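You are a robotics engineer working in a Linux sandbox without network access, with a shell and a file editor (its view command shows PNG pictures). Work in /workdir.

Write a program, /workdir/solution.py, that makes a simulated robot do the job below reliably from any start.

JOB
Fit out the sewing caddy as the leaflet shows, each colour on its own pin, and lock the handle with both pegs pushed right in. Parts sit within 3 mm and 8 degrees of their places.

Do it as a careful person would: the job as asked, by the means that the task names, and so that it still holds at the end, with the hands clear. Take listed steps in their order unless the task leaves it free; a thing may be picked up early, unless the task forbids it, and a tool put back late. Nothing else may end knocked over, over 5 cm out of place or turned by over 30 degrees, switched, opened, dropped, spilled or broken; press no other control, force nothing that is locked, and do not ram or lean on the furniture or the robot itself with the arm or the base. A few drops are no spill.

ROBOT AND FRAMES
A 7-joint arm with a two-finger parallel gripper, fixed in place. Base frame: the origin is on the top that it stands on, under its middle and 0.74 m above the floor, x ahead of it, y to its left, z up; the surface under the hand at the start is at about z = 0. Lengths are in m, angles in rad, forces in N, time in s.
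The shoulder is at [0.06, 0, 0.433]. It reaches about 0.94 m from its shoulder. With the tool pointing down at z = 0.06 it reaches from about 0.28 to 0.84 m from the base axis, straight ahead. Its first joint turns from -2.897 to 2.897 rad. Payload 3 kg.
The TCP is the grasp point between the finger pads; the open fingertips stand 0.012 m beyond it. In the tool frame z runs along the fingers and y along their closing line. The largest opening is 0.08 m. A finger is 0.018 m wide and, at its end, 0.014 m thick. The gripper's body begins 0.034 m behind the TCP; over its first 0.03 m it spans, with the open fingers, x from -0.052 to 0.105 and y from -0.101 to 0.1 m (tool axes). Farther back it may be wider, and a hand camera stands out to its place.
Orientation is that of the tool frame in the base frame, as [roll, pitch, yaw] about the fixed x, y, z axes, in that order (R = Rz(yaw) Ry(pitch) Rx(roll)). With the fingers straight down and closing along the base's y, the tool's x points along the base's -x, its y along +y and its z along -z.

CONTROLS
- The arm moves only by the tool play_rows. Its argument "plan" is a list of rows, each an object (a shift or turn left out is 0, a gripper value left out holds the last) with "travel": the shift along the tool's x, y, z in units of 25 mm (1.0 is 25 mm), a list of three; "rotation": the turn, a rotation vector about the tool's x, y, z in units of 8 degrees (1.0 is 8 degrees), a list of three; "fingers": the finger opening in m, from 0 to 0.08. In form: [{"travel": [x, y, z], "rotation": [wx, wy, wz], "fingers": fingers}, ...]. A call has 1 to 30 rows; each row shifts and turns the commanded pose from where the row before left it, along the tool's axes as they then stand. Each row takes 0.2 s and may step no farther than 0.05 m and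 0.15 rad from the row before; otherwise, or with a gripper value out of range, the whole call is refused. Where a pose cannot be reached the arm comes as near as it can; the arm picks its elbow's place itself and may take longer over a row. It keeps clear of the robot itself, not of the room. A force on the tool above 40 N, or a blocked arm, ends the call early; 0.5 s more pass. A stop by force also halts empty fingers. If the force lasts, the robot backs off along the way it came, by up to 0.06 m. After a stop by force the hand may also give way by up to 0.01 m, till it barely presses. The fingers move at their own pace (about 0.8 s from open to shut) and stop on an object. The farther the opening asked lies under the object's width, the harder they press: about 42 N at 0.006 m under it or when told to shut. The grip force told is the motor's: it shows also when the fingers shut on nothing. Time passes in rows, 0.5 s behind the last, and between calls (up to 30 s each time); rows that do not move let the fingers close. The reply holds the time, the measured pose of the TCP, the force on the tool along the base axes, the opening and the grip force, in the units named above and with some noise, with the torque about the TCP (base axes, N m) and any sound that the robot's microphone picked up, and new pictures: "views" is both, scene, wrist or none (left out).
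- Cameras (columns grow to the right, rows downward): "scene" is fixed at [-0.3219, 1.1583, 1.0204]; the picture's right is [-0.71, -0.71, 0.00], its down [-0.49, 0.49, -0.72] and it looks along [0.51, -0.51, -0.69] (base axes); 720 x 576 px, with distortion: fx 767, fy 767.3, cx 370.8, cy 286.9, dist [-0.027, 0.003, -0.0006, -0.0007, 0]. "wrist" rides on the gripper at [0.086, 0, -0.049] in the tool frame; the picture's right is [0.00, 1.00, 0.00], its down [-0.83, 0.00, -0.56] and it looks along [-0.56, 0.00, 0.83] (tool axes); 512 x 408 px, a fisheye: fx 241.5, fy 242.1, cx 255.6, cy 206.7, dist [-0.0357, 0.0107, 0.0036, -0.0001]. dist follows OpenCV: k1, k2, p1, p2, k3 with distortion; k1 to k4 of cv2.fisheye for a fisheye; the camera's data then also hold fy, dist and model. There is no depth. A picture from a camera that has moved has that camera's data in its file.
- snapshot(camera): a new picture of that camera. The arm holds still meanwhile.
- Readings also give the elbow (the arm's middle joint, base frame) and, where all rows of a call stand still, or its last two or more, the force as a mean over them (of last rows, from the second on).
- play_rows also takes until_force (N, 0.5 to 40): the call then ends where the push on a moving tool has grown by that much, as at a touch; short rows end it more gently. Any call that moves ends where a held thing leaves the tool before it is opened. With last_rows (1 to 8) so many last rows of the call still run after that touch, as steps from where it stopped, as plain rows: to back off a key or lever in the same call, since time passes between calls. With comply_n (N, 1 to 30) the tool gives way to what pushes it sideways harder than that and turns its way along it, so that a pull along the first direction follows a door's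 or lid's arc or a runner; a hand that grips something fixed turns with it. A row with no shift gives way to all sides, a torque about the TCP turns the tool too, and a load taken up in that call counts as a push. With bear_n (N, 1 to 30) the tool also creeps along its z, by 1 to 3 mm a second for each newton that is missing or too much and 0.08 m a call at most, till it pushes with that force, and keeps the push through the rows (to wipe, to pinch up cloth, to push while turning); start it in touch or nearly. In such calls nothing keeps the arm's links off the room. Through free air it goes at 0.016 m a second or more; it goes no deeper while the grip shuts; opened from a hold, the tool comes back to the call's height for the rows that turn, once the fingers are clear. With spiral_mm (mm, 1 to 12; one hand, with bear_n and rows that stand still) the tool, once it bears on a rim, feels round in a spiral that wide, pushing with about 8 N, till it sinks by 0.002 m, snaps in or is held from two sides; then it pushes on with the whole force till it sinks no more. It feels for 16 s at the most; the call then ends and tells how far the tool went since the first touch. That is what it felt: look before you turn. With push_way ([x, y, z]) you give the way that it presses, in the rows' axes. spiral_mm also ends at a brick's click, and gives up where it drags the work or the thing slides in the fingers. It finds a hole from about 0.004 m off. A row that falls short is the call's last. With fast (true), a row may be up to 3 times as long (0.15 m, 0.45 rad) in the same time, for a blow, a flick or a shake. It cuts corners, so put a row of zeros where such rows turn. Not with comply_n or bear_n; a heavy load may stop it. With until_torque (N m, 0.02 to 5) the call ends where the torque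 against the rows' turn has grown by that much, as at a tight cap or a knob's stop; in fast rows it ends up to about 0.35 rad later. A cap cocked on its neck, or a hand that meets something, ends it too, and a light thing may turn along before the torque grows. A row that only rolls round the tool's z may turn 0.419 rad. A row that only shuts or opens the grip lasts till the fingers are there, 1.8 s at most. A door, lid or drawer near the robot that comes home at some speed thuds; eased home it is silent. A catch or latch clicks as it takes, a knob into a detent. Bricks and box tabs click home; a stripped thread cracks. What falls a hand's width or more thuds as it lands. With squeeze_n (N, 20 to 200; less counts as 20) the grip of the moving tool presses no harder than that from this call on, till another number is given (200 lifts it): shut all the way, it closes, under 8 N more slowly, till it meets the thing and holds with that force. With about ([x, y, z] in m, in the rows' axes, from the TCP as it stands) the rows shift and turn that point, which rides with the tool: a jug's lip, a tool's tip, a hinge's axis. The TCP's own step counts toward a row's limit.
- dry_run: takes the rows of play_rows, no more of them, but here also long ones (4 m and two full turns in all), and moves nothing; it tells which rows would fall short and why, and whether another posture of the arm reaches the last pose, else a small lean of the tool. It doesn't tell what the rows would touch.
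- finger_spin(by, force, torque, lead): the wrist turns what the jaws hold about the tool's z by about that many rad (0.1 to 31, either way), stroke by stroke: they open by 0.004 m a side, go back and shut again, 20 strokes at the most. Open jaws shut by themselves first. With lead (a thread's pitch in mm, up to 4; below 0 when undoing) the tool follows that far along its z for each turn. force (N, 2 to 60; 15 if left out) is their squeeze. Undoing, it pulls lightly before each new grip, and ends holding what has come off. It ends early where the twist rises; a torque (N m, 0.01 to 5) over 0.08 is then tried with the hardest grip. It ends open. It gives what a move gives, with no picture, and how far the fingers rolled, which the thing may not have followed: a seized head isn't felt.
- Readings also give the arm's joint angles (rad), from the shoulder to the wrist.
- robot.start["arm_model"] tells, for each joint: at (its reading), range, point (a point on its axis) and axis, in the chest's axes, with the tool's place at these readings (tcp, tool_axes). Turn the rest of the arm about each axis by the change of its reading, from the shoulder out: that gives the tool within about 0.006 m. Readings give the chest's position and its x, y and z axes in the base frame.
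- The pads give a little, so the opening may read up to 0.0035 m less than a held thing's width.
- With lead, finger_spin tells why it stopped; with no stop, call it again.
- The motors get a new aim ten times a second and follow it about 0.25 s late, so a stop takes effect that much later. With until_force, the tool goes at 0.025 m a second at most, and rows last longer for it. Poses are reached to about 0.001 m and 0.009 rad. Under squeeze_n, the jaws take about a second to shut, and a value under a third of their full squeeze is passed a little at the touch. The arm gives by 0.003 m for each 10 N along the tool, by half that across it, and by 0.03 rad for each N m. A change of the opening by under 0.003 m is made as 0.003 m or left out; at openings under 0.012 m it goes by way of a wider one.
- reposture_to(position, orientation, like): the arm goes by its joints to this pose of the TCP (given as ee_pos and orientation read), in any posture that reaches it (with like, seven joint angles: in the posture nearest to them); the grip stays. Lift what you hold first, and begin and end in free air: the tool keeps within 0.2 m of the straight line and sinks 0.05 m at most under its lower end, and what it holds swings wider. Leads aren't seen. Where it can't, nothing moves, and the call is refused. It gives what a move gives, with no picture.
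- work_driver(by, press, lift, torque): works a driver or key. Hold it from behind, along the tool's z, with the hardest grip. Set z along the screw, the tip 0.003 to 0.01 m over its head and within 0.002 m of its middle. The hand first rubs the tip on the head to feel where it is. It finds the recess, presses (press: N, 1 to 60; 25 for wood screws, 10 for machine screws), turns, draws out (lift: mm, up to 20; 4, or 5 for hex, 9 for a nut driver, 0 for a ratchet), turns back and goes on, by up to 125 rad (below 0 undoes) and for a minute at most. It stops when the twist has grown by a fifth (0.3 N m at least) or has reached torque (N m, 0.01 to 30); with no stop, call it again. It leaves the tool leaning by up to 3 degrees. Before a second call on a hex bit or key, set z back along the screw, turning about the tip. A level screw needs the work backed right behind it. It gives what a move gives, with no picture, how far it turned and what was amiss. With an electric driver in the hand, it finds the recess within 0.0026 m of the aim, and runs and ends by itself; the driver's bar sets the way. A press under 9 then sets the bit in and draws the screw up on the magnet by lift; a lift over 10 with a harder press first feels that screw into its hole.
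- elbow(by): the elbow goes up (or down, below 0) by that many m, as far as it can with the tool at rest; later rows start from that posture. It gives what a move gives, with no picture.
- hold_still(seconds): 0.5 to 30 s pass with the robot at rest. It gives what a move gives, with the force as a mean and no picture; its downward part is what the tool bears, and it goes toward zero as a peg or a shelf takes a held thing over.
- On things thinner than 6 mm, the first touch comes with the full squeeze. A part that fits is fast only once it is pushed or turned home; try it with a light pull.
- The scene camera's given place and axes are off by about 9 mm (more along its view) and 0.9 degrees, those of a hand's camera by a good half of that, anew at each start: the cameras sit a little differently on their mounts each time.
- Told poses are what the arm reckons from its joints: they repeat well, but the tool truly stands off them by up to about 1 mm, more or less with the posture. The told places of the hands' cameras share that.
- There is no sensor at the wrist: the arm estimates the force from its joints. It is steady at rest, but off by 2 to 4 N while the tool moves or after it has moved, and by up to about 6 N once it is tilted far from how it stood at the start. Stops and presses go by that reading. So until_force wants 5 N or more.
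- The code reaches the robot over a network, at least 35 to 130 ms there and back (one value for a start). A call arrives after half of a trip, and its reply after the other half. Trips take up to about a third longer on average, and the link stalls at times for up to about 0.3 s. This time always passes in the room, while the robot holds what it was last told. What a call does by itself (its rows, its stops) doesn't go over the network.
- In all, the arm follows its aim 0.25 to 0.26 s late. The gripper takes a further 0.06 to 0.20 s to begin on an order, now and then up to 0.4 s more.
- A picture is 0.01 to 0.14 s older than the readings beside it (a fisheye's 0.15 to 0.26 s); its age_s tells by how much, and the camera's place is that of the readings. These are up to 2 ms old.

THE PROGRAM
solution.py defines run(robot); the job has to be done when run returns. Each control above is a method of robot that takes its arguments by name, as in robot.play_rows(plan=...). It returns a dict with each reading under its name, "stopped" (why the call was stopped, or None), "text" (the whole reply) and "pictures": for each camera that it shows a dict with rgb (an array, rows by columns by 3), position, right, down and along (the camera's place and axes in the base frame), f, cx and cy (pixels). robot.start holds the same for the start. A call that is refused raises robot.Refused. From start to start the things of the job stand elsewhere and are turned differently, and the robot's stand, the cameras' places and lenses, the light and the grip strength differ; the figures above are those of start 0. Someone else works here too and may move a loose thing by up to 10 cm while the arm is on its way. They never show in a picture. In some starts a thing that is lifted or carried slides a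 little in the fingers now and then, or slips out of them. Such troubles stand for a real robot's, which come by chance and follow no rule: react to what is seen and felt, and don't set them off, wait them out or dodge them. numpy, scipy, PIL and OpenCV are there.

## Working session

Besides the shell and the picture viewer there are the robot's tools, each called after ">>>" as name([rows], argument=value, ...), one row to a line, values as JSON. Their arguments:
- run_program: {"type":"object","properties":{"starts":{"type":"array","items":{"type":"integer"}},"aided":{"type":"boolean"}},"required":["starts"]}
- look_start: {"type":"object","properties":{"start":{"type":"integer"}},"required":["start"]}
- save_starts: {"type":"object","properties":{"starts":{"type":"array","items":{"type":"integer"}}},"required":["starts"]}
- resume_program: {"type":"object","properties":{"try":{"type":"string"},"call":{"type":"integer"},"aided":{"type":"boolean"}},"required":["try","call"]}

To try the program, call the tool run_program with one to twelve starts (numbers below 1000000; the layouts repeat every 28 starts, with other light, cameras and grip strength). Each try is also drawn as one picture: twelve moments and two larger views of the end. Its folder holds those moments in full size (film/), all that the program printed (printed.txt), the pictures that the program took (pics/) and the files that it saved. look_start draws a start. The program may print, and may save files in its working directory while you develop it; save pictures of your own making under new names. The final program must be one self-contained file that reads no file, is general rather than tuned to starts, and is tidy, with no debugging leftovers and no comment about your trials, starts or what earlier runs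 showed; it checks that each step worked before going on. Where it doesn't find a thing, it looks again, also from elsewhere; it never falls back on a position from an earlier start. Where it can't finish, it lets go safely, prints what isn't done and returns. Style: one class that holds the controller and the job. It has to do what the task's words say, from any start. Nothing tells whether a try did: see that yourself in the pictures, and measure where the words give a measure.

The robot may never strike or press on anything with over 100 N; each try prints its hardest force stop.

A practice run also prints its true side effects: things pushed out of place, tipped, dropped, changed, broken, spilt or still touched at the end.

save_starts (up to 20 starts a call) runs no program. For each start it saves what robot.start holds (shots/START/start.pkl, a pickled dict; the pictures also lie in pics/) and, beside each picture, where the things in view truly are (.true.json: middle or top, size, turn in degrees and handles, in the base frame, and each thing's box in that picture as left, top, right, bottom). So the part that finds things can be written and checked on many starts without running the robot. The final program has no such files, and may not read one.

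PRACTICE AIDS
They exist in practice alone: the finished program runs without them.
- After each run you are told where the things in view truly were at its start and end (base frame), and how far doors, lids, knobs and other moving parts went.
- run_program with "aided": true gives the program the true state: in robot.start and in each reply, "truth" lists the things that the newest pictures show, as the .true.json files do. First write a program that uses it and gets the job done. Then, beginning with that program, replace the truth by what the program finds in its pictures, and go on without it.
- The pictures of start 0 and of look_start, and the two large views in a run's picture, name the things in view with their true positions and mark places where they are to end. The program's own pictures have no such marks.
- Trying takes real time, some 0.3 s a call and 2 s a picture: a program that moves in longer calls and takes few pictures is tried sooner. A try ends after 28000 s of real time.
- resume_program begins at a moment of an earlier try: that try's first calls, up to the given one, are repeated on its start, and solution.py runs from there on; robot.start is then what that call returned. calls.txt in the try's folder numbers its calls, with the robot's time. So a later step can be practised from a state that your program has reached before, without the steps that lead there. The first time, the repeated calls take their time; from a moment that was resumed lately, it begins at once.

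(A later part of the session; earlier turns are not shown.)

```bash
cd /workdir/dev; cat src/50_plan.py src/60_hand.py
```

```text
    # ------------------------------------------------------------ planning

    @contextmanager
    def in_thought(self):
        """Whatever is changed in the things meanwhile is only supposed."""
        kept = [dict(vars(item)) for item in self.things]
        yield
        for item, state in zip(self.things, kept):
            vars(item).update(state)

    def ways(self, part, places, paths, opening, extra=0):
        """The best few of the hand's paths to these places, the cheapest first."""
        cost, joints = self.rate(np.stack(paths, 1), opening, part)
        cost = cost + extra
        return [Way(cost[k], places[k], paths[0][k], joints[k], opening) for k in np.argsort(cost)[:8]]

    @staticmethod
    def holds_for(part):
        return part.holds + part.rescues * int(part.pose[2, 2] < 0.95)

    def best_pick(self, part, hold):
        """The best way to take the part with this hold; where room is short, with less play and finer turns.

        A divider may be rocked a little in its rests, which lets the hand lean off what is near.
        """
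        def way_to(turns, play, extra):
            places = (part.pose @ turns[:, None] @ part.alike @ hold.rock).reshape(-1, 4, 4)
            goals = places @ hold.pose
            paths = [*(goals @ shift(z=-HOVER * share) for share in (1, 0.5, 0.2)), shift(z=0.04) @ goals, goals]
            if hold.play and not part.mark:
                extra = np.where(places[:, 2, 2] > part.pose[2, 2], extra, np.inf)
            return self.ways(part, places, paths, hold.width + hold.play + play, extra)[0]

        if "divider" in part.name and part.pose[2, 2] >= 0.95:
            return way_to(ROCKS, 2 * PLAY, np.arange(6) > 1)
        way = way_to(FINE_SPINS[:1], PLAY, 0)
        return way if np.isfinite(way.cost) else way_to(FINE_SPINS[:3 if part.mark else 1], PLAY / 2, 3)

    def placings(self, part, hold, errand):
        """The best ways to bring the part to one of an errand's places, coming along its z or from above."""
        goals = errand.places @ hold.pose
        backs = [errand.places @ shift(z=errand.entry * share) @ hold.pose for share in (1, 0.5)]
        first = errand.places @ shift(z=errand.entry + 12 * MM) @ hold.pose if errand.entry else shift(z=0.02) @ goals
        paths = [first, *backs, shift(z=0.04) @ first, goals @ shift(z=-RETREAT), goals]
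        return self.ways(part, errand.places, paths, hold.width + 5 * MM, errand.extra)

    def plan(self, part, errands):
        """The hold and the errand that together cost least, or None."""
        holds, picks, best = self.holds_for(part), {}, Plan(np.inf, None, None, None)
        tilts = [hold.cost + tilt_cost(part.pose @ part.alike @ hold.rock @ hold.pose).min() for hold in holds]
        floors = [(tilt + errand.cost + tilt_cost(errand.places @ hold.pose).min(), k, errand)
                  for k, (tilt, hold) in enumerate(zip(tilts, holds)) for errand in errands
                  if not (hold.rough and errand.entry)]
        for floor, k, errand in sorted(floors, key=lambda row: row[0]):
            if floor + 0.3 >= best.cost:
                break
            hold = holds[k]
            if k not in picks:
                picks[k] = self.best_pick(part, hold)
            cost = hold.cost + picks[k].cost + errand.cost
            if cost < best.cost:
                cost += self.placings(part, hold, errand)[0].cost
                best = min(best, Plan(cost, hold, picks[k], errand), key=lambda plan: plan.cost)
        return best if best.hold else None

    def seating(self, part):
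        """The errand of bringing the part to its seat. A peg stops short, for the hand to clear the handle."""
        short = 10 * MM * (part.shape is PEG)
        return Errand(0, self.caddy.pose @ part.seat @ shift(z=short) @ part.alike[:len(SPINS)], part.entry - short)

    def free_spots(self, part, turns, hand=None):
        """Poses on the mat, first those where the part is most clear of things and of a hand at this pose."""
        spots = (self.mat.pose @ SPOTS[:, None] @ turns).reshape(-1, 4, 4)
        points = apply(spots, part.points[::len(part.points) // 60])
        points = np.hstack([points, points * (1, 1, 0) + 40 * MM * UP])
        reach = norm((spots[:, :3, 3] - self.pivots[0])[:, :2], axis=1)
        way = norm(spots[:, :3, 3] - (self.tool if part.held else part.pose)[:3, 3], axis=1)
        cost = np.where(self.on_mat(points).all(1), (reach - 0.5) ** 2 / 2 + way / 16, np.inf)
        for other in self.obstacles() + [thing("hand", PALM, hand)] * (hand is not None):
            if other is not part and other is not self.mat and other is not self.table:
                ample = 0.04 if other is self.rests or other is self.leaflet and not part.mark else 0.14
                room = distance(other.shape, other.pose, points, ample).min(1)
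                cost += np.where(room > 6 * MM, (1 - room / ample) ** 2 * ample, np.inf)
        return spots[[k for k in np.argsort(cost)[::3] if np.isfinite(cost[k])]]

    def regrasp_costs(self, part, places):
        """How hard it is, from each of these places on the mat, to take the part with a hold that suits its seat."""
        seats, costs = self.seating(part).places, []
        tilts = np.array([tilt_cost(places[0] @ part.alike @ hold.pose) + tilt_cost(seats @ hold.pose).min()
                          for hold in part.holds])
        for k, variant in np.argwhere(tilts < tilts.min() + 0.01):
            if part.holds[k].cost < 3:
                goals = places @ part.alike[variant] @ part.holds[k].pose
                paths = np.stack([goals @ shift(z=-HOVER), goals], 1)
                costs.append(self.rate(paths, part.holds[k].width + PLAY, part)[0])
        return np.min(costs, 0)

    def shifting(self, part, hand=None):
        """Errands of putting the part down in a free spot: upright or on its side, or nearly so."""
        tipping = np.arctan2(part.points[:, 0].max(), part.shape.middle[2])
        stands = [(0, 0), (1.5, 0.3 * tipping), (3.5, 0.55 * tipping), (5, 90 * DEG), (7, 106 * DEG)]
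        stands = [(0, 90 * DEG), (2, 128 * DEG)] if part.shape is PEG else stands if part.mark else stands[:1]
        spots = self.free_spots(part, SPINS[:1] if part.mark else SPINS[:12:2], hand)[:12]
        turns, errands = SPINS[::6] if part.mark else HALF_TURNS, []
        for k in range(0, len(spots), 3):
            frames, extra = (spots[k:k + 3, None] @ SPINS[::2 if part.mark else len(SPINS)]).reshape(-1, 4, 4), 0
            for cost, tilt in stands:
                places = frames @ shift(z=-apply(turn("y", tilt), part.points)[:, 2].min()) @ turn("y", tilt)
                if tilt == 90 * DEG:
                    extra = self.regrasp_costs(part, places).repeat(len(turns))
                places = (places[:, None] @ turns).reshape(-1, 4, 4)
                errands.append(Errand(7 + cost + k / 2 + 8 * part.shifts, places, 0, extra))
        return errands + self.relaying(part)

    def relaying(self, part):
        """The errand, for a fallen long part, of laying it where it can be raised: a divider on the caddy's rim."""
        if part.mark or (self.tool @ part.pose if part.held else part.pose)[2, 2] >= 0.95:
            return []
        if part.shape is HANDLE:
            places = self.free_spots(part, SPINS[::2] @ at(0, 62.5, 7.8, "x", 90))[:60]
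        else:
            places = self.caddy.pose @ [at(x, y, 53, "z", yaw) @ turn("x", 90 * DEG) for x, y, yaw in LEDGES]
            places = places[self.least_distance(apply(places, part.points), 0.01, part) > -1 * MM]
        if not len(places):
            return []
        costs, seats = [], self.seating(part).places
        for hold, variant in product(part.rescues, part.alike):
            goals = places @ variant @ hold.rock @ hold.pose
            if tilt_cost(goals[0]) + (tilt := tilt_cost(seats @ hold.pose).min()) < 5.5:
                paths = np.stack([goals @ shift(z=-HOVER), goals], 1)
                costs.append(hold.cost + tilt + self.rate(paths, hold.width + hold.play + PLAY, part)[0])
        extra = np.min(costs, 0).repeat(2)
        return [Errand(7 + 8 * part.shifts, (places[:, None] @ HALF_TURNS).reshape(-1, 4, 4), 0, extra)]

    @staticmethod
    def cheapest(holds, way):
        """The least cost of any of the holds together with the way that goes with it."""
        least = np.inf
        for hold in holds:
            if hold.cost < least:
                least = min(least, hold.cost + way(hold).cost)
        return least

    def seating_effort(self, part):
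        holds, errand = [hold for hold in part.holds + part.rescues if not hold.rough], self.seating(part)
        return self.cheapest(holds, lambda hold: self.placings(part, hold, errand)[0])

    def effort(self, part):
        """The least cost of taking the part, with any hold, plus the least of seating it, with any other."""
        if part.pose is None:
            return self.seating_effort(part)
        return self.seating_effort(part) + self.cheapest(self.holds_for(part), lambda hold: self.best_pick(part, hold))

    def best_plan(self, part):
        """Straight to the seat if that is easy; else a stop on the mat, for a better hold, is weighed too."""
        plan = self.plan(part, [self.seating(part)])
        if part.shifts < 4 and (plan.cost > 7 if plan else np.isfinite(self.effort(part))):
            plan = self.plan(part, [self.seating(part), *self.shifting(part)])
        return plan

    def shoving(self, step):
        """The best way for the parted fingertips to come up to the caddy's wall, to push it by this step."""
        wall = shift(*-unit(step) * CADDY_OUTSIDE + 35 * MM * UP) @ turn("z", np.arctan2(step[1], step[0]))
        tips = np.array([at(-14, aside, 0) @ turn("y", lean) for aside in (0, 52, -52) for lean in LEANS])
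        goals = (self.caddy.pose @ wall @ tips[:, None] @ HALF_TURNS @ FLIP @ shift(z=-12 * MM)).reshape(-1, 4, 4)
        paths = [goals @ shift(z=-HOVER * share) for share in (1, 0.5, 0)]
        return self.ways(None, goals, paths, 0.04, 2 * (tips[:, 1, 3] != 0).repeat(2))[0]

    def peg_efforts(self, effort):
        """The efforts for the pegs that are still out, as they will be once everything else is in."""
        with self.in_thought():
            for part in self.parts[:-2]:
                part.fitted = part.seat
            self.follow_caddy()
            return [effort(peg) for peg in self.pegs if peg.fitted is None]

    def shove_cost(self, step, part):
        """How hard it is to push the caddy by this step, and after that to fit the part, if any, and the pegs."""
        cost = self.shoving(step).cost if norm(step) > 8 * MM else np.inf
        with self.in_thought():
            self.caddy.pose = self.caddy.pose @ shift(*step)
            self.follow_caddy()
            footprint = apply(self.caddy.pose, skin(CADDY, 8 * MM)) * (1, 1, 0) + 14 * MM * UP
            around = [self.rests, self.leaflet, *self.loose_parts()]
            if np.isinf(cost) or any(distance(other.shape, other.pose, footprint).min() < 0 for other in around):
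                return np.inf
            cost += self.effort(part) if part else 0
            return cost + np.minimum(self.peg_efforts(self.effort), HOPELESS).sum() if np.isfinite(cost) else cost

    def best_shove(self, part=None):
        """The least cost and the step of a push at one of the caddy's walls, as far as the caddy may be moved."""
        ways, done = SPINS[::6, :3, 0], self.caddy.shoved
        lengths = np.sqrt(np.maximum((ways @ done) ** 2 - done @ done + FARTHEST_SHOVE ** 2, 0)) - ways @ done
        steps = ways * np.maximum(lengths, 0)[:, None]
        return min(((self.shove_cost(step, part), step) for step in steps), key=lambda pair: pair[0])
    # ------------------------------------------------------------ handling

    def take(self, part, plan):
        """Picks the part up, after a last look at it."""
        hold, width = plan.hold.pose, plan.hold.width
        variant = inverse(part.pose) @ plan.pick.where
        self.grip(plan.pick.opening)
        self.travel(plan.pick.first, plan.pick.joints)
        if self.track(part, [self.look()], np.eye(3)[:2], RESTING, by_edges=0.5) < SEEN:
            self.lose(part, "is not where it had been")
        goal = part.pose @ variant @ hold
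        self.move(goal @ shift(z=-HOVER / 2), rest=1)
        self.feel(goal, 2 * MM, 8)
        if gap(self.tool, goal)[0] > 3 * MM:
            self.lose(part, "cannot be got at")
        self.grip(0)
        if not -4.5 * MM < self.opening - width < 4.5 * MM:
            self.lose(part, "did not come between the fingers")
        part.pose = twist(untwist(inverse(self.tool) @ goal) * (1, 0, 1, 0, 1, 0)) @ inverse(hold)
        part.held = True
        self.move(shift(z=36 * MM) @ self.aim, pace=3 * MM, rest=0)

    def let_go(self, part):
        part.pose, part.held = self.tool @ part.pose, False

    def release(self, part):
        self.let_go(part)
        self.grip(self.opening + 6 * MM)
        self.move(self.aim @ shift(z=-RETREAT), pace=4 * MM)

    def track_held(self, part, views):
        """Refits the held part, which is likeliest to have slid downward; gives its agreement."""
        down = self.tool[2, :3] * (1, 0, 1)
        ways = np.eye(3)[::2] if part.mark else down[None]
        return self.track(part, views, ways, IN_HAND + np.r_[np.abs(down) * MM, 0, 0, 0])

    def carry(self, part, errands):
        """Carries the held part to just before the best of the errands' places that the arm gets to; gives that."""
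        hold = Hold(0, inverse(part.pose), self.opening)
        ways = [(way.cost + errand.cost, way) for errand in errands for way in self.placings(part, hold, errand)]
        for cost, way in sorted(ways, key=lambda pair: pair[0])[:16]:
            if np.isfinite(cost) and self.reach(way.first, way.joints):
                return way.where
        raise RuntimeError(f"the hand cannot bring the {part.name} to its place")

    def insert(self, part):
        """Carries the part to its seat and puts it in, feeling round if it meets a rim.

        A long part goes in with a swirl: with one end on a rim it would tip in the fingers unfelt.
        """
        errand = self.seating(part)
        seat, entry = inverse(self.caddy.pose) @ self.carry(part, [errand]), errand.entry

        def goal(back, aside=(0, 0)):
            return self.caddy.pose @ seat @ shift(*aside, back) @ inverse(part.pose)

        def short():
            return (inverse(self.caddy.pose @ seat) @ self.tool @ part.pose)[2, 3]

        if part.shape is PEG:
            self.move(shift(z=35 * MM) @ self.aim)
        for aside in [None, *PROBES[part.tries:]]:
            views = [self.look()]
            self.check_caddy(views)
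            require(self.track_held(part, views) > SEEN, f"the {part.name} sits badly in the fingers")
            if aside is None:
                self.move(goal(entry + 4 * MM), pace=2 * MM)
                continue
            self.move(goal(entry + 3 * MM, aside), pace=2 * MM)
            swirl = zip(np.linspace(entry + 1 * MM, entry - 9 * MM, len(SWIRL)), aside + 1.2 * MM * unit(SWIRL))
            if part.mark or self.lead([goal(*row) for row in swirl] + [goal(entry - 9 * MM, aside)], until_force=18):
                self.feel(goal(-1 * MM, aside), 1.5 * MM, 14 if part.shape is PEG else 8)
            if short() < max(entry - 6 * MM, entry / 2) + 2 * MM * (part.shape is PEG):
                for force in (12, 18, 24):
                    if short() > 1.5 * MM:
                        self.lead([goal(short() - 2.5 * MM, beside) for beside in [*SWIRL, (0, 0), (0, 0)]])
                        self.feel(goal(-force * GIVE), 1.5 * MM, force)
                part.tries, part.presses = part.tries + 1, 0
                return self.release(part)
            self.move(goal(entry + 4 * MM, aside), pace=2 * MM)
        raise RuntimeError(f"the {part.name} does not go in")

    def set_down(self, part, *errands):
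        place = self.carry(part, errands)
        self.track_held(part, [self.look()])
        goal = place @ inverse(part.pose)
        self.move(shift(z=8 * MM) @ goal, pace=3 * MM)
        self.feel(shift(z=-1.5 * MM) @ goal, 1 * MM, 6)
        self.release(part)
        part.pose, part.last, part.sure, part.shifts = place, place, False, part.shifts + 1

    def press(self, part):
        """Pushes a part that has started in its seat home, with the shut fingertips.

        The push from above reaches well past the seat, as a caddy that overhangs the mat rocks away.
        """
        back, opening = self.off_seat(part)[1], 8 * MM * (part.shape is BOBBIN)
        errand = Errand(0, self.caddy.pose @ part.seat @ part.alike[:len(SPINS)], max(back, 1 * MM))
        top = shift(20 * MM * (part.shape is CROSS_DIVIDER), 0, part.points[:, 2].max())
        holds = [top @ turn("y", lean) @ FLIP @ shift(-8 * MM * np.sign(lean), 0, -11 * MM) for lean in LEANS]
        way, hold = min(((self.placings(part, Hold(0, hold, opening - 5 * MM), errand)[0], hold) for hold in holds),
                        key=lambda pair: pair[0].cost)
        require(np.isfinite(way.cost), f"the fingers cannot get behind the {part.name}")
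        self.grip(opening)
        self.travel(way.first, way.joints)
        self.move(way.where @ shift(z=back + 4 * MM) @ hold, pace=3 * MM)
        beyond = (6 if part.shape is PEG else 16) * MM
        self.feel(way.where @ shift(z=-beyond) @ hold, 1 * MM, 24 if part.presses else 18)
        part.presses += 1
        self.move(way.first, pace=3 * MM)
        self.grip(0.06)
        self.move(self.aim @ shift(z=-30 * MM))

    def shove(self, step):
        """Pushes the caddy over the mat by this step, and finds it again."""
        way, start = self.shoving(step), self.caddy.pose
        ahead = start[:3, :3] @ unit(step)
        self.grip(way.opening)
        self.travel(way.first, way.joints)
        self.move(way.where, pace=4 * MM)
        self.feel(shift(*(norm(step) + 6 * MM) * ahead) @ way.where, 2 * MM, 28)
        self.caddy.pose = start @ shift(*step)
        self.follow_caddy()
        try:
            self.move(shift(*-8 * MM * ahead) @ self.aim, pace=3 * MM)
            self.move(self.aim @ shift(z=-HOVER), pace=5 * MM)
            self.grip(0.08)
            require(self.find_caddy(self.look_round(self.caddy.pose[:3, 3], 0.32)), "the caddy is not to be seen")
        finally:
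            self.caddy.shoved += (inverse(start) @ self.caddy.pose)[:3, 3]

    def off_seat(self, part):
        """How far the part is beside its seat, how far its higher end is back from it, and how far it is askew."""
        where = inverse(self.caddy.pose @ part.seat) @ part.pose
        offsets = apply(where, part.ends) - part.shape.middle
        tilt = slant((where @ part.alike)[:, :3, 2]).min()
        swerve = 0 if part.mark else np.arccos(min(abs(where[0, 0]), 1))
        return np.array([norm(offsets.mean(0)[:2]), offsets[:, 2].max(), max(tilt, swerve)])

    def is_home(self, part, leeway=1):
        limits = np.array([2.5 * MM, 1.2 * MM if part.shape is PEG else 2 * MM, 6 * DEG])
        return (self.off_seat(part) < leeway * limits).all()

    def check_seat(self, part):
        """Measures how the part that was just let go sits; a long one or a peg is looked at from its side too."""
        views = [self.look()]
        if not part.mark or part.shape is PEG:
            target = self.caddy.pose @ part.seat @ shift(*part.shape.middle)
            target[:3, :3] = self.caddy.pose[:3, :3] if part.mark else target[:3, :3]
            away = 0.16 if part.mark else 0.22
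            views += self.look_at(target, away, -90, 40) or self.look_at(target, away, 90, 40)
        self.check_caddy(views)
        if self.fit_seated(part, views) < SEEN:
            self.lose(part, "is not in its seat")
        part.last = part.pose
```

```bash
cd /workdir/dev; cat src/70_job.py src/45_look.py; cat t128.py; cat x_fresh.py; cat x_all.py
```

```text
    # ------------------------------------------------------------ the job

    def make_way(self, part):
        """Moves off the one loose part that keeps the hand from this one or from its seat, or else the caddy."""
        ends = np.array([where[:3, 3] + height * UP for where in (part.pose, self.caddy.pose @ part.seat)
                         for height in (0.03, 0.1)])
        loose = [other for other in self.loose_parts() if other is not part]
        for other in sorted(loose, key=lambda other: distance(other.shape, other.pose, ends, 0.5).min())[:4]:
            with self.in_thought():
                other.pose = None
                plan = self.best_plan(part)
            if plan := plan and self.plan(other, self.shifting(other, plan.pick.where @ plan.hold.pose)):
                self.take(other, plan)
                self.set_down(other, plan.errand)
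                other.berth = BERTH
                return self.search(other)
        part.sure = False
        cost, step = self.best_shove(part)
        require(np.isfinite(cost), f"there is no way to grasp the {part.name}")
        self.shove(step)

    def make_room(self):
        """Pushes the empty caddy aside if the hand would have too little room for a peg in the end."""
        with self.in_thought():
            self.leaflet.berth = BERTH
            cramped = np.isinf(self.peg_efforts(self.seating_effort)).any()
            cost, step = self.best_shove() if cramped else (np.inf, None)
        if cost < HOPELESS:
            self.shove(step)
        return True

    def advance(self, part):
        """Does the next thing that the part needs."""
        started = (self.off_seat(part) < (3 * MM, part.entry - (2 if part.mark else 5) * MM, 10 * DEG)).all()
        if started and (part.presses < 2 or part.shape is PEG):
            self.press(part)
        elif plan := self.best_plan(part):
            self.take(part, plan)
            if not plan.errand.entry:
                return self.set_down(part, plan.errand)
            self.insert(part)
        else:
            return self.make_way(part)
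        self.check_seat(part)

    def recover(self):
        """Gets the hand free after a mishap, putting down what it holds."""
        for part in self.in_hand():
            self.set_down(part, *self.shifting(part))
        if self.tool[2, 3] < 0.15:
            self.grip(self.opening + PLAY)
            self.feel(self.aim @ shift(z=-RETREAT), 4 * MM, 15)

    def persist(self, step, *arguments):
        """Repeats a step till it tells that it is done, starting afresh after each mishap."""
        self.whim, troubled = 0, False
        for _ in range(ATTEMPTS):
            try:
                if troubled:
                    self.recover()
                troubled = False
                if step(*arguments):
                    return
            except RuntimeError as mishap:
                print(f"Trying again: {mishap}.")
                self.whim, troubled = self.whim + 0.7, True
        raise RuntimeError("no attempt is left")

    def install(self, part):
        """Takes a part one step nearer to its seat; tells whether it is home."""
        part.berth = 0
        if not part.sure:
            self.search(part)
            part.sure = True
        if not self.is_home(part):
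            self.advance(part)
        if part.sure and self.is_home(part):
            part.fitted = inverse(self.caddy.pose) @ part.pose
        return part.fitted is not None

    def inspect(self):
        """Looks the caddy over from all sides, and marks the parts that no longer sit right."""
        self.grip(0.08)
        views = self.look_round(apply(self.caddy.pose, (0, 0, 0.04)), 0.26)
        require(len(views) > 1, "the hand cannot get round the caddy")
        self.check_caddy(views)
        for part in [part for part in self.parts if part.fitted is not None]:
            if self.fit_seated(part, views) < SEEN / 2 or not self.is_home(part, leeway=2):
                part.last, part.fitted, part.sure = part.pose, None, False
        return True

    def fit_out(self, parts):
        """Installs these parts in their order, and sees to it that they have stayed in place."""
        for looked_over in (False, True):
            if looked_over:
                self.persist(self.inspect)
            for part in parts:
                if part.fitted is None:
                    self.persist(self.install, part)

    def retire(self):
        """Lets go of what is still held, where it is safe, and lifts the hand clear."""
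        try:
            self.recover()
        except RuntimeError:
            for part in self.in_hand():
                self.feel(shift(z=-self.tool[2, 3]) @ self.aim, 4 * MM, 6)
                self.release(part)
        self.feel(shift(z=max(0.2 - self.tool[2, 3], 0.02)) @ self.aim, 5 * MM, 15)

    def run(self):
        try:
            self.persist(self.survey)
            self.persist(self.make_room)
            self.fit_out(self.parts[:-3])
            self.fit_out(self.parts)
        except RuntimeError as mishap:
            print(f"Giving up: {mishap}.")
        with suppress(RuntimeError):
            self.retire()
        left = [part.name for part in self.parts if part.fitted is None]
        print(f"Not fitted: {', '.join(left)}." if left else "The caddy is fitted out and its handle locked.")


def run(robot):
    CaddyFitter(robot).run()
    # ------------------------------------------------------------ looking round

    def look_at(self, target, away, side, slope):
        """A list of one picture of a level frame's origin, from that side; empty if the hand can't get there."""
        ray = (target @ turn("z", side * DEG) @ turn("y", slope * DEG))[:3, 2]
        goals = along(-ray, target[:3, 3] + away * ray) @ SPINS @ inverse(GAZE)
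        cost, joints = self.rate(goals[:, None], self.opening)
        cost += 0.15 * np.abs(joints - self.joints).max(1)
        for best in np.argsort(cost)[:3]:
            if np.isfinite(cost[best]) and self.reach(goals[best], joints[best]):
                return [self.look()]
        return []

    def look_round(self, point, away):
        target = pose(self.mat.pose[:3, :3], point)
        return [view for side in (-45, 45, 135, 225)
                for view in self.look_at(target, away, side, 30) or self.look_at(target, away + 0.03, side, 10)]

    def tour(self):
        """Pictures of the whole workplace; the fingers' changing gap helps to place the camera."""
        views = []
        for ((x, y), away, side, slope), opening in zip(TOUR, TOUR_OPENINGS):
            if abs(opening - self.opening) > 5 * MM:
                self.grip(opening)
            views += self.look_at(self.mat.pose @ shift(x * MM, y * MM, 0.02), away * MM, side, slope)
        require(len(views) > 3, "the hand cannot get round the mat")
        return views

    def locate_mat(self):
        """Finds the mat in the scene's picture, with the arm moved aside if need be."""
        picture = self.robot.start["pictures"]["scene"]
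        for aside in (0.25, -0.25, 0, None):
            self.tints.clear()
            if self.find_mat([self.view_of(picture, on_hand=False)]):
                return
            self.set_mat(None)
            require(aside is not None, "the mat is not to be seen")
            goal = shift(*HUB) @ shift(0, aside, 0.4) @ turn("y", np.pi)
            self.travel(goal, self.postures(goal[None])[0][0])
            picture = self.robot.snapshot(camera="scene")["pictures"]["scene"]

    def survey(self):
        """Finds the mat, the caddy and the parts, and learns how the hand's camera sits."""
        self.locate_mat()
        for part in self.parts:
            part.pose = None if part.mark else self.mat.pose @ part.rest
        views = self.tour()
        self.find_pads(views)
        require(self.find_mat(views), "the mat is not to be seen from the hand")
        guesses = [self.mat.pose @ turn("z", k * DEG) for k in (-1, 0, 1)]
        self.polish(self.mat, views, self.best_of(self.mat, views, guesses, 3 * SQUARE, keep=1), slack(5, 0.3, 0.1, 1))
        self.set_mat(self.mat.pose)
        require(self.find_caddy(views), "the caddy is not to be seen")
        self.refine([(self.caddy, slack(3, 2, 2, 1))], views, (4, 3, 2, 1.5), calibrate=True)
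        for peg in self.pegs:
            peg.last = self.mat.pose @ peg.rest
        self.find_parts(self.parts, views)
        self.pair_pegs()
        return True

    def pair_pegs(self):
        """Gives each peg the seat at its own end of the caddy."""
        one, other = self.pegs
        ends = [0 if peg.pose is None else (inverse(self.caddy.pose) @ peg.pose)[0, 3] for peg in self.pegs]
        if ends[0] < ends[1]:
            one.seat, other.seat = other.seat, one.seat

    def lose(self, part, why):
        part.last, part.pose, part.sure = part.pose, None, False
        raise RuntimeError(f"the {part.name} {why}")

    def search(self, part):
        """Looks round a part's last place, then over the mat, then round the rest of the table."""
        self.grip(0.08)
        if part.last is not None:
            target = apply(part.last, part.shape.middle) * (1, 1, 0) + 0.02 * UP
            away = part.shape.radius + (0.2 if part.pose is None else 0.14)
            self.find_parts([part], self.look_round(target, away))
        if part.pose is None:
            self.find_parts([part], self.tour())
        for place in apply(self.mat.pose, OUTSKIRTS):
            if part.pose is None:
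                self.find_parts([part], self.look_round(place, 0.27))
        require(part.pose is not None, f"the {part.name} is not to be seen")

    def check_caddy(self, views):
        """Refits the caddy, or finds it anew if it has been moved. Views from very near are left out."""
        last = self.caddy.pose
        views = [view for view in views if distance(CADDY, last, self.camera(view)[None, :3, 3]) > 42 * MM]
        if views and self.track(self.caddy, views, np.eye(3)[:2], STEADY) < 1.2 * SEEN:
            self.caddy.pose = last
            self.move(shift(z=max(0.2 - self.aim[2, 3], 0.03)) @ self.aim)
            self.find_caddy(self.look_round(last[:3, 3], 0.33))
            raise RuntimeError("the caddy was not where it had been")
        self.follow_caddy()

from lib import *
L,S=replay('048_343');F,V,(p,)=restore(L,S[10]);C=F.caddy.pose
def cands():
    for x,s,back,skew,lean in product((100,112,119,-100,-112,-119),SIDES,(6,10,12),range(-24,25,6),(0,15,30,45,-15,-30,-45)):
        yield (x,s,back,skew,lean),Hold(0,grasp(at(x,0,18,'x',90*s+skew),lean,back-0.3*abs(skew)),36*MM)
for d in ((0,0),(-45,0),(45,0),(0,-45),(-30,-30)):
    F.caddy.pose=C@shift(d[0]*MM,d[1]*MM);K,H=zip(*cands());G=np.array([p.pose@h.pose for h in H]+[p.pose@HALF_TURNS[1]@h.pose for h in H]);K=K+tuple(k+('h',) for k in K)
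    paths=np.stack([G@shift(z=-HOVER),G@shift(z=-HOVER/2),G@shift(z=-HOVER/5),shift(z=.04)@G,G],1)
    for play in (7,3.5):
        c,_=F.rate(paths,(36+play)*MM,p);o=np.argsort(c)[:4];print(d,play,np.isfinite(c).sum(),[(K[k],round(float(c[k]),1)) for k in o if np.isfinite(c[k])])
F.caddy.pose=C
for k in [(119,-1,10,0,0),(119,-1,10,0,30),(119,-1,10,12,30),(119,-1,10,-12,30),(119,-1,10,0,45),(119,1,10,0,45),(119,1,10,0,0),(119,1,10,0,-45)]:
    g=p.pose@H[K.index(k)].pose;print(k,'tilt %.0f'%tilt_of(g),why(F,g,.04,p))
CASES={(0.223, 0.509, 0.237): (280,13,1), (0.499, -0.175, 0.238): (282,13,1), (0.478, -0.374, 0.189): (230,0,0), (0.232, 0.366, 0.238): (287,14,0), (0.273, 0.708, 0.151): (289,15,0)}
def run(robot):
    n,done,drop=CASES[min(CASES,key=lambda key:norm(np.subtract(key,robot.start['ee_pos'])))]
    import glob,json
    first=pickle.load(open(f'/workdir/shots/{n}/start.pkl','rb'));now_=robot.start
    T=json.load(open(glob.glob(f'/workdir/shots/{n}/pics/*scene*.true.json')[0]));T=T['things'] if isinstance(T,dict) else T
    class R:
        start=first
        def __getattr__(s,n):return getattr(robot,n)
    def go(F):
        F.locate_mat();F.robot.keep('resume',{},now_);F.note(now_);F.aim=F.tool
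        F.set_mat(mat_from_truth(T));F.caddy.pose=caddy_truth(T)
        if done==15:F.parts[14].seat,F.parts[15].seat=sorted([F.parts[14].seat,F.parts[15].seat],key=lambda s:(F.caddy.pose@s)[1,3])
        for p in F.parts:p.pose=None if p.mark else F.mat.pose@p.rest
        for p in F.parts[:done]:p.fitted=p.seat
        F.follow_caddy();V=F.tour();F.find_pads(V);F.polish(F.mat,V,[F.mat.pose],slack(5,.3,.1,1));F.set_mat(F.mat.pose);F.find_caddy(V)
        F.refine([(F.caddy,slack(3,2,2,1))],V,(4,3,2,1.5),calibrate=True);F.follow_caddy()
        for p in F.parts[max(done,14):]:p.last=F.mat.pose@p.rest
        if n==230:F.parts[0].last=F.mat.pose@F.parts[0].rest
        F.find_parts(F.parts[done:],V)
        if done<15:F.pair_pegs()
        p=F.parts[done]
        if drop:
            F.take(p,F.best_plan(p));W=F.mat.pose@at(-300,-90,45,'z',90)@turn('x',25*DEG)
            W=min(W@p.alike,key=lambda w:gap(w,F.tool@p.pose)[1]);F.move(shift(z=.03)@F.aim);F.move(W@inverse(p.pose))
            F.let_go(p);F.grip(.05);p.last,p.pose,p.sure=p.pose,None,False;F.move(shift(z=.05)@F.aim)
        try:
            for p in F.parts[done:] if done>13 else [p]:F.persist(F.install,p)
        except RuntimeError as e:print('gave up',e)
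        F.retire();print([p.name for p in F.parts[done:] if p.fitted is not None],'fitted')
    dev_run(R(),go)
def run(robot):dev_run(robot)
```

```bash
cd /workdir/dev; cat lib.py devtail.py fake.py
```

```text
import sys,glob,pickle,time,os,json;sys.path.insert(0,'/workdir/dev')
_src=''.join(open(f).read() for f in sorted(glob.glob('/workdir/dev/src/*.py')))
open('/workdir/dev/built.py','w').write(_src)
exec(compile(_src,'/workdir/dev/built.py','exec'))
exec(compile(open('/workdir/dev/devtail.py').read(),'/workdir/dev/devtail.py','exec'))
np.set_printoptions(precision=2,suppress=True,linewidth=200)
def offline(start):
    return CaddyFitter(SimpleNamespace(start=start))
def draw(F,v,items,zoom=2,size=None,at=None):
    im=cv2.resize((255*(v.lens['rgb']/255.)**0.7).astype(np.uint8)[:,:,::-1],None,fx=zoom,fy=zoom,interpolation=cv2.INTER_CUBIC);U=[np.zeros((0,2))]
    for it in items:
        if it.pose is None:continue
        P,T=F.edges(it,v,8/zoom);uv=project(v.lens,F.camera(v),P);U.append(uv)
        for u in uv:cv2.circle(im,tuple(np.round(((u+0.5)*zoom-0.5)*4).astype(int)),4,(0,255,0),-1,cv2.LINE_AA,2)
    if size:
        c=(project(v.lens,F.camera(v),at) if at is not None else np.vstack(U).mean(0) if len(np.vstack(U)) else np.zeros(2))*zoom
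        return cv2.getRectSubPix(im,size if isinstance(size,tuple) else (size,size),(float(c[0]),float(c[1])))
    return im
def label(im,t): return cv2.putText(im.copy(),str(t),(4,16),0,0.5,(0,255,255),1,cv2.LINE_AA)
def show(ims,nc=1):
    h=max(i.shape[0] for i in ims);w=max(i.shape[1] for i in ims)
    ims=[cv2.copyMakeBorder(i,0,h-i.shape[0],0,w-i.shape[1],0) for i in ims]
    while len(ims)%nc: ims.append(ims[0]*0)
    cv2.imwrite('/workdir/pics/a.png',np.vstack([np.hstack(ims[i:i+nc]) for i in range(0,len(ims),nc)]))
SURVEYS={int(f.split('start')[1].split('/')[0]):f for f in sorted(glob.glob('/workdir/runs/00[89]_start*/log.pkl')) if 'start8' not in f}
def load(s):
    L=pickle.load(open(SURVEYS[s],'rb'));F=offline(L[0]);V=[]
    for r in L[1:]:
        F.note(r);V.append(F.view_of(r['pictures']['wrist']));V[-1].opening=r['width']
    return F,V,L
def shot(s):
    st=pickle.load(open(f'/workdir/shots/{s}/start.pkl','rb'));F=offline(st)
    T=json.load(open(glob.glob(f'/workdir/shots/{s}/pics/*scene*.true.json')[0]));T=T['things'] if isinstance(T,dict) else T
    return F,T,st
def why(F,G,opening,part=None):
    out=[]
    for nm,pts in (('palm',F.palm_points),('tips',skin(fingers(opening),4.5*MM))):
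        P=apply(G,pts)
        for o in F.obstacles():
            if o is part and nm=='tips':continue
            d=distance(o.shape,o.pose,P,.02)
            if d.min()<(.008 if nm=='palm' else .002):out.append('%s/%s %.0f@%s'%(nm,o.name,d.min()*1e3,(pts[d.argmin()]*1e3).round().astype(int)))
    j,m=F.postures(G[None]);return 'm%.2f q4 %.2f '%(m[0],j[0,3])+'; '.join(out)
def folder(run):
    a,_,b=run.partition('_');return glob.glob(f'/workdir/runs/{a}_start{b}' if b else f'/workdir/runs/{a}_*')[0]
def replay(run):
    return pickle.load(open(folder(run)+'/log.pkl','rb'))
def reply(L,n):
    r=dict(L[n][2]);r['pictures']={k:{**p,'rgb':cv2.imdecode(p['rgb'],1)} for k,p in r['pictures'].items()};return r
def view_at(F,L,n,on_hand=True):
    k=max(k for k in range(n+1) if 'ee_pos' in L[k][2]);held=[(p,p.held) for p in F.parts]
    for p,_ in held:p.held=False
    F.note(L[k][2])
    for p,h in held:p.held=h
    return F.view_of(reply(L,n)['pictures']['wrist' if on_hand else 'scene'],on_hand)
def restore(L,st):
    F=offline(reply(L,0));F.mount=st['mount'];F.tints=dict(st['tints']);V=[]
    for n,on_hand,nudge in st['views']:
        V.append(view_at(F,L,n,on_hand));V[-1].nudge=nudge.copy()
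    F.note(L[max(k for k in range(st['call']+1) if 'ee_pos' in L[k][2])][2])
    for t,d in zip(F.things,st['things']):vars(t).update(d)
    if np.ndim(F.caddy.shoved)==0:F.caddy.shoved=np.zeros(3)
    LOG[:]=L[:st['call']+1]
    return F,V,[F.things[k] for k in st['items']]

import pickle, time, traceback, functools, warnings
warnings.filterwarnings('ignore',message='Gimbal')
np.set_printoptions(precision=1,suppress=True,linewidth=200)
def fmt(T):
    return np.r_[T[:3,3]*1e3,np.degrees(Rotation.from_matrix(T[:3,:3]).as_euler('xyz'))]
def truth(r):
    T=r.get('truth',[]);return T['things'] if isinstance(T,dict) else T
def mat_from_truth(T):
    g={t['name']:t for t in T}
    l=np.array(g['long divider']['centre']);h=np.array(g['carrying handle']['centre'])
    yaw=np.arctan2(*(h-l)[1::-1])-np.arctan2(-105,-338)
    return shift(l[0],l[1],0)@turn('z',yaw)@shift(0,-0.0155,0)
def caddy_truth(T):
    c=[t for t in T if t['name']=='sewing caddy'][0]
    return shift(*c['centre'])@turn('z',c['yaw']*DEG)@shift(z=-0.033)
NAMES={'sewing caddy':'caddy','pincushion':'pincushion','steel thimble':'thimble','needle case':'needle case','wound bobbin':'bobbin','carrying handle':'handle','locking peg':'peg','long divider':'long divider','cross divider':'cross divider',**{c+' cotton reel':c+' reel' for c in PINS}}
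LOG,STATES,TRACE=[],[],[None]
def say(*a):
    if TRACE[0]:print(*a,file=TRACE[0],flush=True)
class Proxy:
    def __init__(s,robot):
        s.r=robot;s.start=robot.start;s.Refused=robot.Refused;s.keep('start',{},robot.start)
    def keep(s,name,kw,reply):
        r=dict(reply);r['pictures']={}
        for k,p in (reply.get('pictures') or {}).items():
            p['call']=len(LOG);r['pictures'][k]={**p,'rgb':cv2.imencode('.png',p['rgb'],[cv2.IMWRITE_PNG_COMPRESSION,1])[1]}
        LOG.append((name,kw,r))
        odd=[k[:60] for k in reply if 'out of reach' in k]+[str(reply[k])[:60] for k in reply if 'sound' in k and reply[k]]
        if reply.get('stopped') or odd:say('      #%d'%(len(LOG)-1),name,(reply.get('stopped') or '')[:70],odd or '','F',reply.get('wrist_force'))
    def __getattr__(s,name):
        def call(**kw):
            try:reply=getattr(s.r,name)(**kw)
            except s.Refused as e:
                say('      REFUSED',name,str(e)[:150]);LOG.append((name,kw,{'refused':str(e)}));raise
            s.keep(name,kw,reply);return reply
        return call
def err(F,item,view=None):
    if isinstance(view,list):view=view[0]
    """estimate less truth, in mm"""
    if item.pose is None:return 'none'
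    W=F.placed(item,view or SimpleNamespace(tool=F.tool));c=apply(W,item.shape.middle if item is not F.caddy else (0,0,.033))
    for _,_,r in LOG[::-1]:
        T=[t for t in truth(r) if NAMES.get(t['name'])==item.name] if r.get('pictures') else []
        if T:
            t=min(T,key=lambda t:norm(c-t['centre']))
            dy=(np.degrees(np.arctan2(W[1,0],W[0,0]))-t['yaw']+90)%180-90
            return 'err%s tilt %.0f/%.0f'%((c-t['centre'])*1e3,np.degrees(slant(W[:3,2])),t['tilt'])+('' if item.mark else ' dyaw %.1f'%dy)
        if view is not None and r.get('pictures'):break
    return 'at%s tilt %.0f'%((c*1e3).round(),np.degrees(slant(W[:3,2])))
def state(F,tag,items,views):
    STATES.append(dict(call=len(LOG)-1,tag=tag,items=[F.things.index(i) if False else [k for k,t in enumerate(F.things) if t is i][0] for i in items],mount=F.mount,tints=dict(F.tints),
        views=[(v.lens.get('call',0),v.on_hand,v.nudge.copy()) for v in views],things=[{k:__import__('copy').copy(v) for k,v in vars(t).items() if k in('pose','held','last','sure','fitted','shifts','seat','tries','presses','shoved','berth')} for t in F.things]))
    return 's%d'%(len(STATES)-1)
def wrap(name,before=None,after=None):
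    if not hasattr(CaddyFitter,name):return
    f=getattr(CaddyFitter,name)
    @functools.wraps(f)
    def g(F,*a,**k):
        t=time.process_time()
        if before:before(F,*a)
        r=f(F,*a,**k)
        F.cpu=time.process_time()-t
        if after:after(F,r,*a)
        return r
    setattr(CaddyFitter,name,g)
def now(F):return '#%d t%.0f'%(len(LOG)-1,F.reply['time'])
def tilt_of(T):return np.degrees(slant(-T[:3,2]))
def dump():pickle.dump((LOG[:1],STATES),open('state.pkl','wb'));pickle.dump((LOG,STATES),open('log.pkl','wb'))
def traced():
    wrap('install',lambda F,p:say('==',p.name,now(F),state(F,'install',[p],[])),lambda F,r,p:say('  ->',r,'cpu %.0f'%F.cpu))
    wrap('inspect',lambda F:say('== inspect',now(F),state(F,'inspect',[],[])),lambda F,r:say('  -> cpu %.0f'%F.cpu,[p.name for p in F.parts if p.fitted is None]))
    wrap('fit_seated',None,lambda F,r,p,V:say('    seat',p.name,'%.2f'%r,np.array(F.off_seat(p))*(1e3,1e3,1/DEG),err(F,p,V[0]),state(F,'seat',[p],V)))
    for n in 'take insert press set_down search shift_aside make_way'.split():
        wrap(n,lambda F,p,*a,n=n:say(' ',n,p.name,now(F),state(F,n,[p],[])))
    wrap('shove',lambda F,d:say('  shove',d*1e3,now(F),fmt(inverse(F.mat.pose)@F.caddy.pose),state(F,'shove',[F.caddy],[])),lambda F,r,d:say('   ->',fmt(inverse(F.mat.pose)@F.caddy.pose)))
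    wrap('shove_cost',None,lambda F,r,d,p:say('    shove_cost',d*1e3,'%.1f cpu %.0f'%(r,F.cpu)))
    wrap('make_room',lambda F:say('== room',now(F),state(F,'room',[],[])),lambda F,r:say('  -> cpu %.0f'%F.cpu))
    wrap('recover',lambda F:say('  recover',now(F)))
    wrap('plan',None,lambda F,r,p,*a:say('  plan',p.name,'cpu %.0f'%F.cpu,r and 'cost %.1f hold %s pick cost %.1f tilt %.0f errand %.1f'%(r.cost,fmt(r.hold.pose).round(),r.pick.cost,tilt_of(r.pick.first),r.errand.cost)))
    wrap('take',None,lambda F,r,p,*a:say('    width %.1f force %s'%(F.opening*1e3,F.reply['gripper_force'])))
    wrap('track',None,lambda F,r,p,v,*a:say('    track',p.name,'held'*p.held,'%.2f'%r,err(F,p,v),state(F,'track',[p],v)))
    wrap('find_parts',None,lambda F,r,P,V:[say('    found',state(F,'find',P,V),'cpu %.0f'%F.cpu)]+[say('     ',p.name,'%.2f'%(F.agreement(p,V)[0] if p.pose is not None else 0),err(F,p)) for p in P])
    wrap('find_caddy',None,lambda F,r,V:say('    caddy',err(F,F.caddy),state(F,'caddy',[F.caddy],V)))
    wrap('release',lambda F,p:say('    release',now(F),'off',np.array(F.off_seat(SimpleNamespace(**{**vars(p),'pose':F.tool@p.pose})))*(1e3,1e3,1/DEG),'F',F.reply['wrist_force']))
    wrap('lose',lambda F,p,why:say('    LOSE',p.name,why,now(F),state(F,'lose',[p],[])))
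    global require
    def require(c,o):
        if not c:say('    FAIL',o);raise RuntimeError(o)
def dev_run(robot,job=None):
    TRACE[0]=open('trace.txt','w');traced();F=CaddyFitter(Proxy(robot))
    try:(job or CaddyFitter.run)(F)
    except Exception:
        say(traceback.format_exc());print(traceback.format_exc()[-400:])
    finally:say('END',now(F),'cpu %.0f'%time.process_time(),'rss %.0f'%(__import__('resource').getrusage(0).ru_maxrss/1e3));state(F,'end',[],[]);dump()
def resumed(robot,run,k,job=None):
    """goes on from state k of a run (resume_program at that state's call)"""
    L,S=pickle.load(open(f'/workdir/runs/{run}/state.pkl','rb'));st=S[k];first=dict(L[0][2]);now_=robot.start
    first['pictures']={k:{**p,'rgb':cv2.imdecode(p['rgb'],1)} for k,p in first['pictures'].items()}
    class R:
        start=first
        def __getattr__(s,n):return getattr(robot,n)
    def go(F):
        F.mount,F.tints=st['mount'],dict(st['tints']);F.robot.keep('resume',{},now_);F.note(now_);F.aim=F.tool
        for t,d in zip(F.things,st['things']):vars(t).update(d)
        (job(F) if job else F.fit_out(F.parts))
    dev_run(R(),go)
"""kinematic stand-in with oracle vision, to test planning: python fake.py "starts" [seed] [-v]"""
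from lib import *
class Refused(Exception):pass
def world(n,seed=0):
    F,T,st=shot(n);M=mat_from_truth(T);rng=np.random.default_rng(seed*1000+n);W={}
    c=[t for t in T if t['name']=='sewing caddy'][0];C=caddy_truth(T)
    for t in T:
        if t['name']=='sewing caddy':continue
        ks=[k for k,p in enumerate(F.parts) if p.name==NAMES[t['name']] and k not in W];k=ks[0]
        if t['name']=='cross divider':k=1 if apply(inverse(M),t['centre'])[0]>-.245 else 2
        p=F.parts[k];y=t['yaw']*DEG
        if t['name']=='locking peg':R=along((np.cos(y),np.sin(y),0.155 if t['centre'][2]<.024 else -0.0),(0,0,0))
        elif t['tilt']>3:R=turn('z',y+np.pi/2*(1 if seed%2 else -1) if t['tilt']>60 and seed<2 else rng.uniform(0,6.3))@turn('y',t['tilt']*DEG)
        else:R=turn('z',y)
        W[k]=shift(*t['centre'])@R@shift(*-p.shape.middle)
        if t['name']=='locking peg':W[k]=shift(z=0.001)@W[k]
    T2=shot(int(rng.integers(28)))[1];M2=mat_from_truth(T2);t=[t for t in T2 if 'peg' in t['name']][0]
    c=apply(inverse(M2),t['centre'])*(-1,1,1);y=np.pi-(t['yaw']*DEG-np.arctan2(M2[1,0],M2[0,0]))
    if c[2]<.024:c[1]-=0.02*(c[1]<-.23)
    W[15]=M@shift(*c)@along((np.cos(y),np.sin(y),0.155*(c[2]<.024)),(0,0,.001))@shift(*-PEG.middle)
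    if os.path.exists(f'/workdir/dev/worlds/{n}.pkl'):
        _,P=pickle.load(open(f'/workdir/dev/worlds/{n}.pkl','rb'))
        for k,p in enumerate(F.parts):
            if P[k] is not None and p.mark and (k>13 or abs(W[k][2,2])<.99 and gap(shift(*apply(M@P[k],p.shape.middle)),shift(*apply(W[k],p.shape.middle)))[0]<.015):W[k]=M@P[k]
    return st,M,C,W
class Fake:
    Refused=Refused
    def __init__(s,st):
        s.start=st;s.K=offline(st);s.T=s.K.tool;s.j=s.K.joints;s.w=st['width'];s.t=0;s.n=0;s.looks=0;s.hits={}
    def reply(s):
        j,m=s.K.postures(s.T[None],s.j[None]);s.j=j[0];s.n+=1
        r={'orientation':list(Rotation.from_matrix(s.T[:3,:3]).as_euler('xyz')),'ee_pos':list(s.T[:3,3]),'joint angles':list(s.j),'width':s.w,'stopped':None,'time':s.t,'wrist_force':[0,0,0],'gripper_force':0,'pictures':{}}
        if m[0]<0:r['out of reach']=1;s.hits['reach '+s.F.doing]=0
        return r
    def clash(s):
        F=s.F
        if F.doing=='shove':return
        for nm,pts in (('palm',F.palm_points),('tips',skin(fingers(s.w),5*MM)),*[('load',apply(p.pose,p.points)) for p in F.in_hand()]):
            for o in F.obstacles():
                if nm=='tips' and o is F.active:continue
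                if nm=='load' and (o in (F.caddy,F.rests,F.mat,F.table) or o.name in('long divider','handle') and 'insert' in F.doing):continue
                d=distance(o.shape,o.pose,apply(s.T,pts),.01).min()
                if d<-.0005:k='%s:%s/%s'%(F.doing,nm,o.name);s.hits[k]=min(s.hits.get(k,0),round(float(d)*1e3,1))
    def play_rows(s,plan,views=None,until_force=None):
        assert 1<=len(plan)<=30
        for k,r in enumerate(plan):
            t=np.array(r.get('travel',[0,0,0]))*.025;w=np.array(r.get('rotation',[0,0,0]))*8*DEG;assert norm(t)<=.05 and norm(w)<=.15
            s.T=s.T@twist(np.r_[t,w]);s.t+=.2
            if 'fingers' in r:s.w=r['fingers'] if r['fingers']>0 else s.F.width*(s.F.doing.endswith('take'));s.t+=.8
            if k%3==0 or k==len(plan)-1:s.clash()
        s.t+=.5;return s.reply()
    def reposture_to(s,position,orientation,like):
        s.T=pose(Rotation.from_euler('xyz',orientation).as_matrix(),position);s.j=np.array(like);s.t+=2.5;return s.reply()
class Oracle(CaddyFitter):
    doing='survey';active=None;verbose=False
    def look(F):F.lead([F.aim]*2);F.robot.looks+=1;return None
    def survey(F):
        _,M,C,W=F.world;F.set_mat(M)
        for p in F.parts:p.pose=None if p.mark else M@p.rest
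        F.notes.append('tour %d'%len(F.tour()));F.caddy.pose=C
        for k,p in enumerate(F.parts):p.pose=p.last=W[k];p.sure=abs(p.pose[2,2])>.99 and p.shape is not THIMBLE and p.shape is not PEG
        F.pair_pegs();return True
    def find_parts(F,parts,views):
        for p in parts:
            if len(views)<3:F.notes.append('%s %d views'%(p.name,len(views)))
            if p.pose is None:p.pose=p.last
    def track(F,*a,**k):return .6
    def check_caddy(F,*a):pass
    def check_seat(F,p):F.look()
    def fit_seated(F,*a):return .6
    def find_caddy(F,*a):return True
    def shove_cost(F,step,p):
        c=CaddyFitter.shove_cost(F,step,p);F.notes.append('%s %.1f/%.1f'%((step[:2]*1e3).round(),F.shoving(step).cost,c));return c
    def shove(F,step):F.step=step;F.doing='shove';CaddyFitter.shove(F,step)
    def press(F,p):
        F.doing=p.name+' press';CaddyFitter.press(F,p);p.pose=F.caddy.pose@p.seat
    def take(F,p,plan):
        F.active=p;F.doing=p.name+' take';F.width=plan.hold.width;rest=plan.cost-plan.hold.cost-plan.pick.cost-plan.errand.cost
        if F.verbose or plan.cost>7:F.notes.append('%s %.0f+%.1f(t%.0f)+%.1f+e%.0f'%(p.name,plan.hold.cost,plan.pick.cost,tilt_of(plan.pick.first),rest,plan.errand.cost))
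        CaddyFitter.take(F,p,plan)
    def insert(F,p):
        F.doing=p.name+' insert';CaddyFitter.insert(F,p)
    def set_down(F,p,*places):
        F.doing=p.name+' down';CaddyFitter.set_down(F,p,*places);a=slant(p.pose[:3,2])
        F.notes.append('DOWN %s t%.0f'%((apply(inverse(F.mat.pose)@p.pose,p.shape.middle)[:2]*1e3).round().astype(int),a/DEG))
        if a>95*DEG:p.pose=p.last=F.rested(p,unit(p.pose[:3,2]*(1,1,0)),apply(p.pose,(0,0,p.mark[1]*MM)))
        if 1*DEG<a<35*DEG:p.pose=p.last=F.rested(p,UP,apply(p.pose,(0,0,p.mark[1]*MM)))
    def recover(F):
        F.fails=getattr(F,'fails',0)+1
        if F.fails==1:pickle.dump((F.mat.pose,F.tool,F.joints,F.opening,[(t.pose,t.held) for t in F.things],getattr(F,'goal',None)),open('/tmp/fail%d.pkl'%F.n,'wb'))
        if F.fails>2:raise KeyboardInterrupt
        CaddyFitter.recover(F)
    def travel(F,*a):F.goal=a;CaddyFitter.travel(F,*a)
def failed(n):
    F=shot(n)[0];M,F.tool,F.joints,F.opening,W,goal=pickle.load(open('/tmp/fail%d.pkl'%n,'rb'));F.set_mat(M)
    for t,(p,h) in zip(F.things,W):t.pose,t.held=p,h
    return F,goal
def sim(n,seed=0,verbose=False):
    w=world(n,seed);R=Fake(w[0]);F=Oracle(R);R.F=F;F.world=w;F.n=n;F.notes=[];F.verbose=verbose;t0=time.time()
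    import io,contextlib;out=io.StringIO()
    with contextlib.redirect_stdout(out):
        try:F.run()
        except KeyboardInterrupt:pass
        except Exception:print(traceback.format_exc()[-600:])
    lines=out.getvalue().strip().split('\n');lines=list(dict.fromkeys(lines))
    print(n,'fitted',sum(p.fitted is not None for p in F.parts),'calls',R.n,'looks',R.looks,'t %.0f'%R.t,'cpu %.0f'%(time.time()-t0),'|','; '.join(n for n in F.notes if n!='tour 10')[:600],'|',R.hits or '','|',' / '.join(lines)[:700],flush=True)
    return F
if __name__=='__main__':
    for n in eval(sys.argv[1]):sim(n,int(sys.argv[2]) if len(sys.argv)>2 else 0,'-v' in sys.argv)
```

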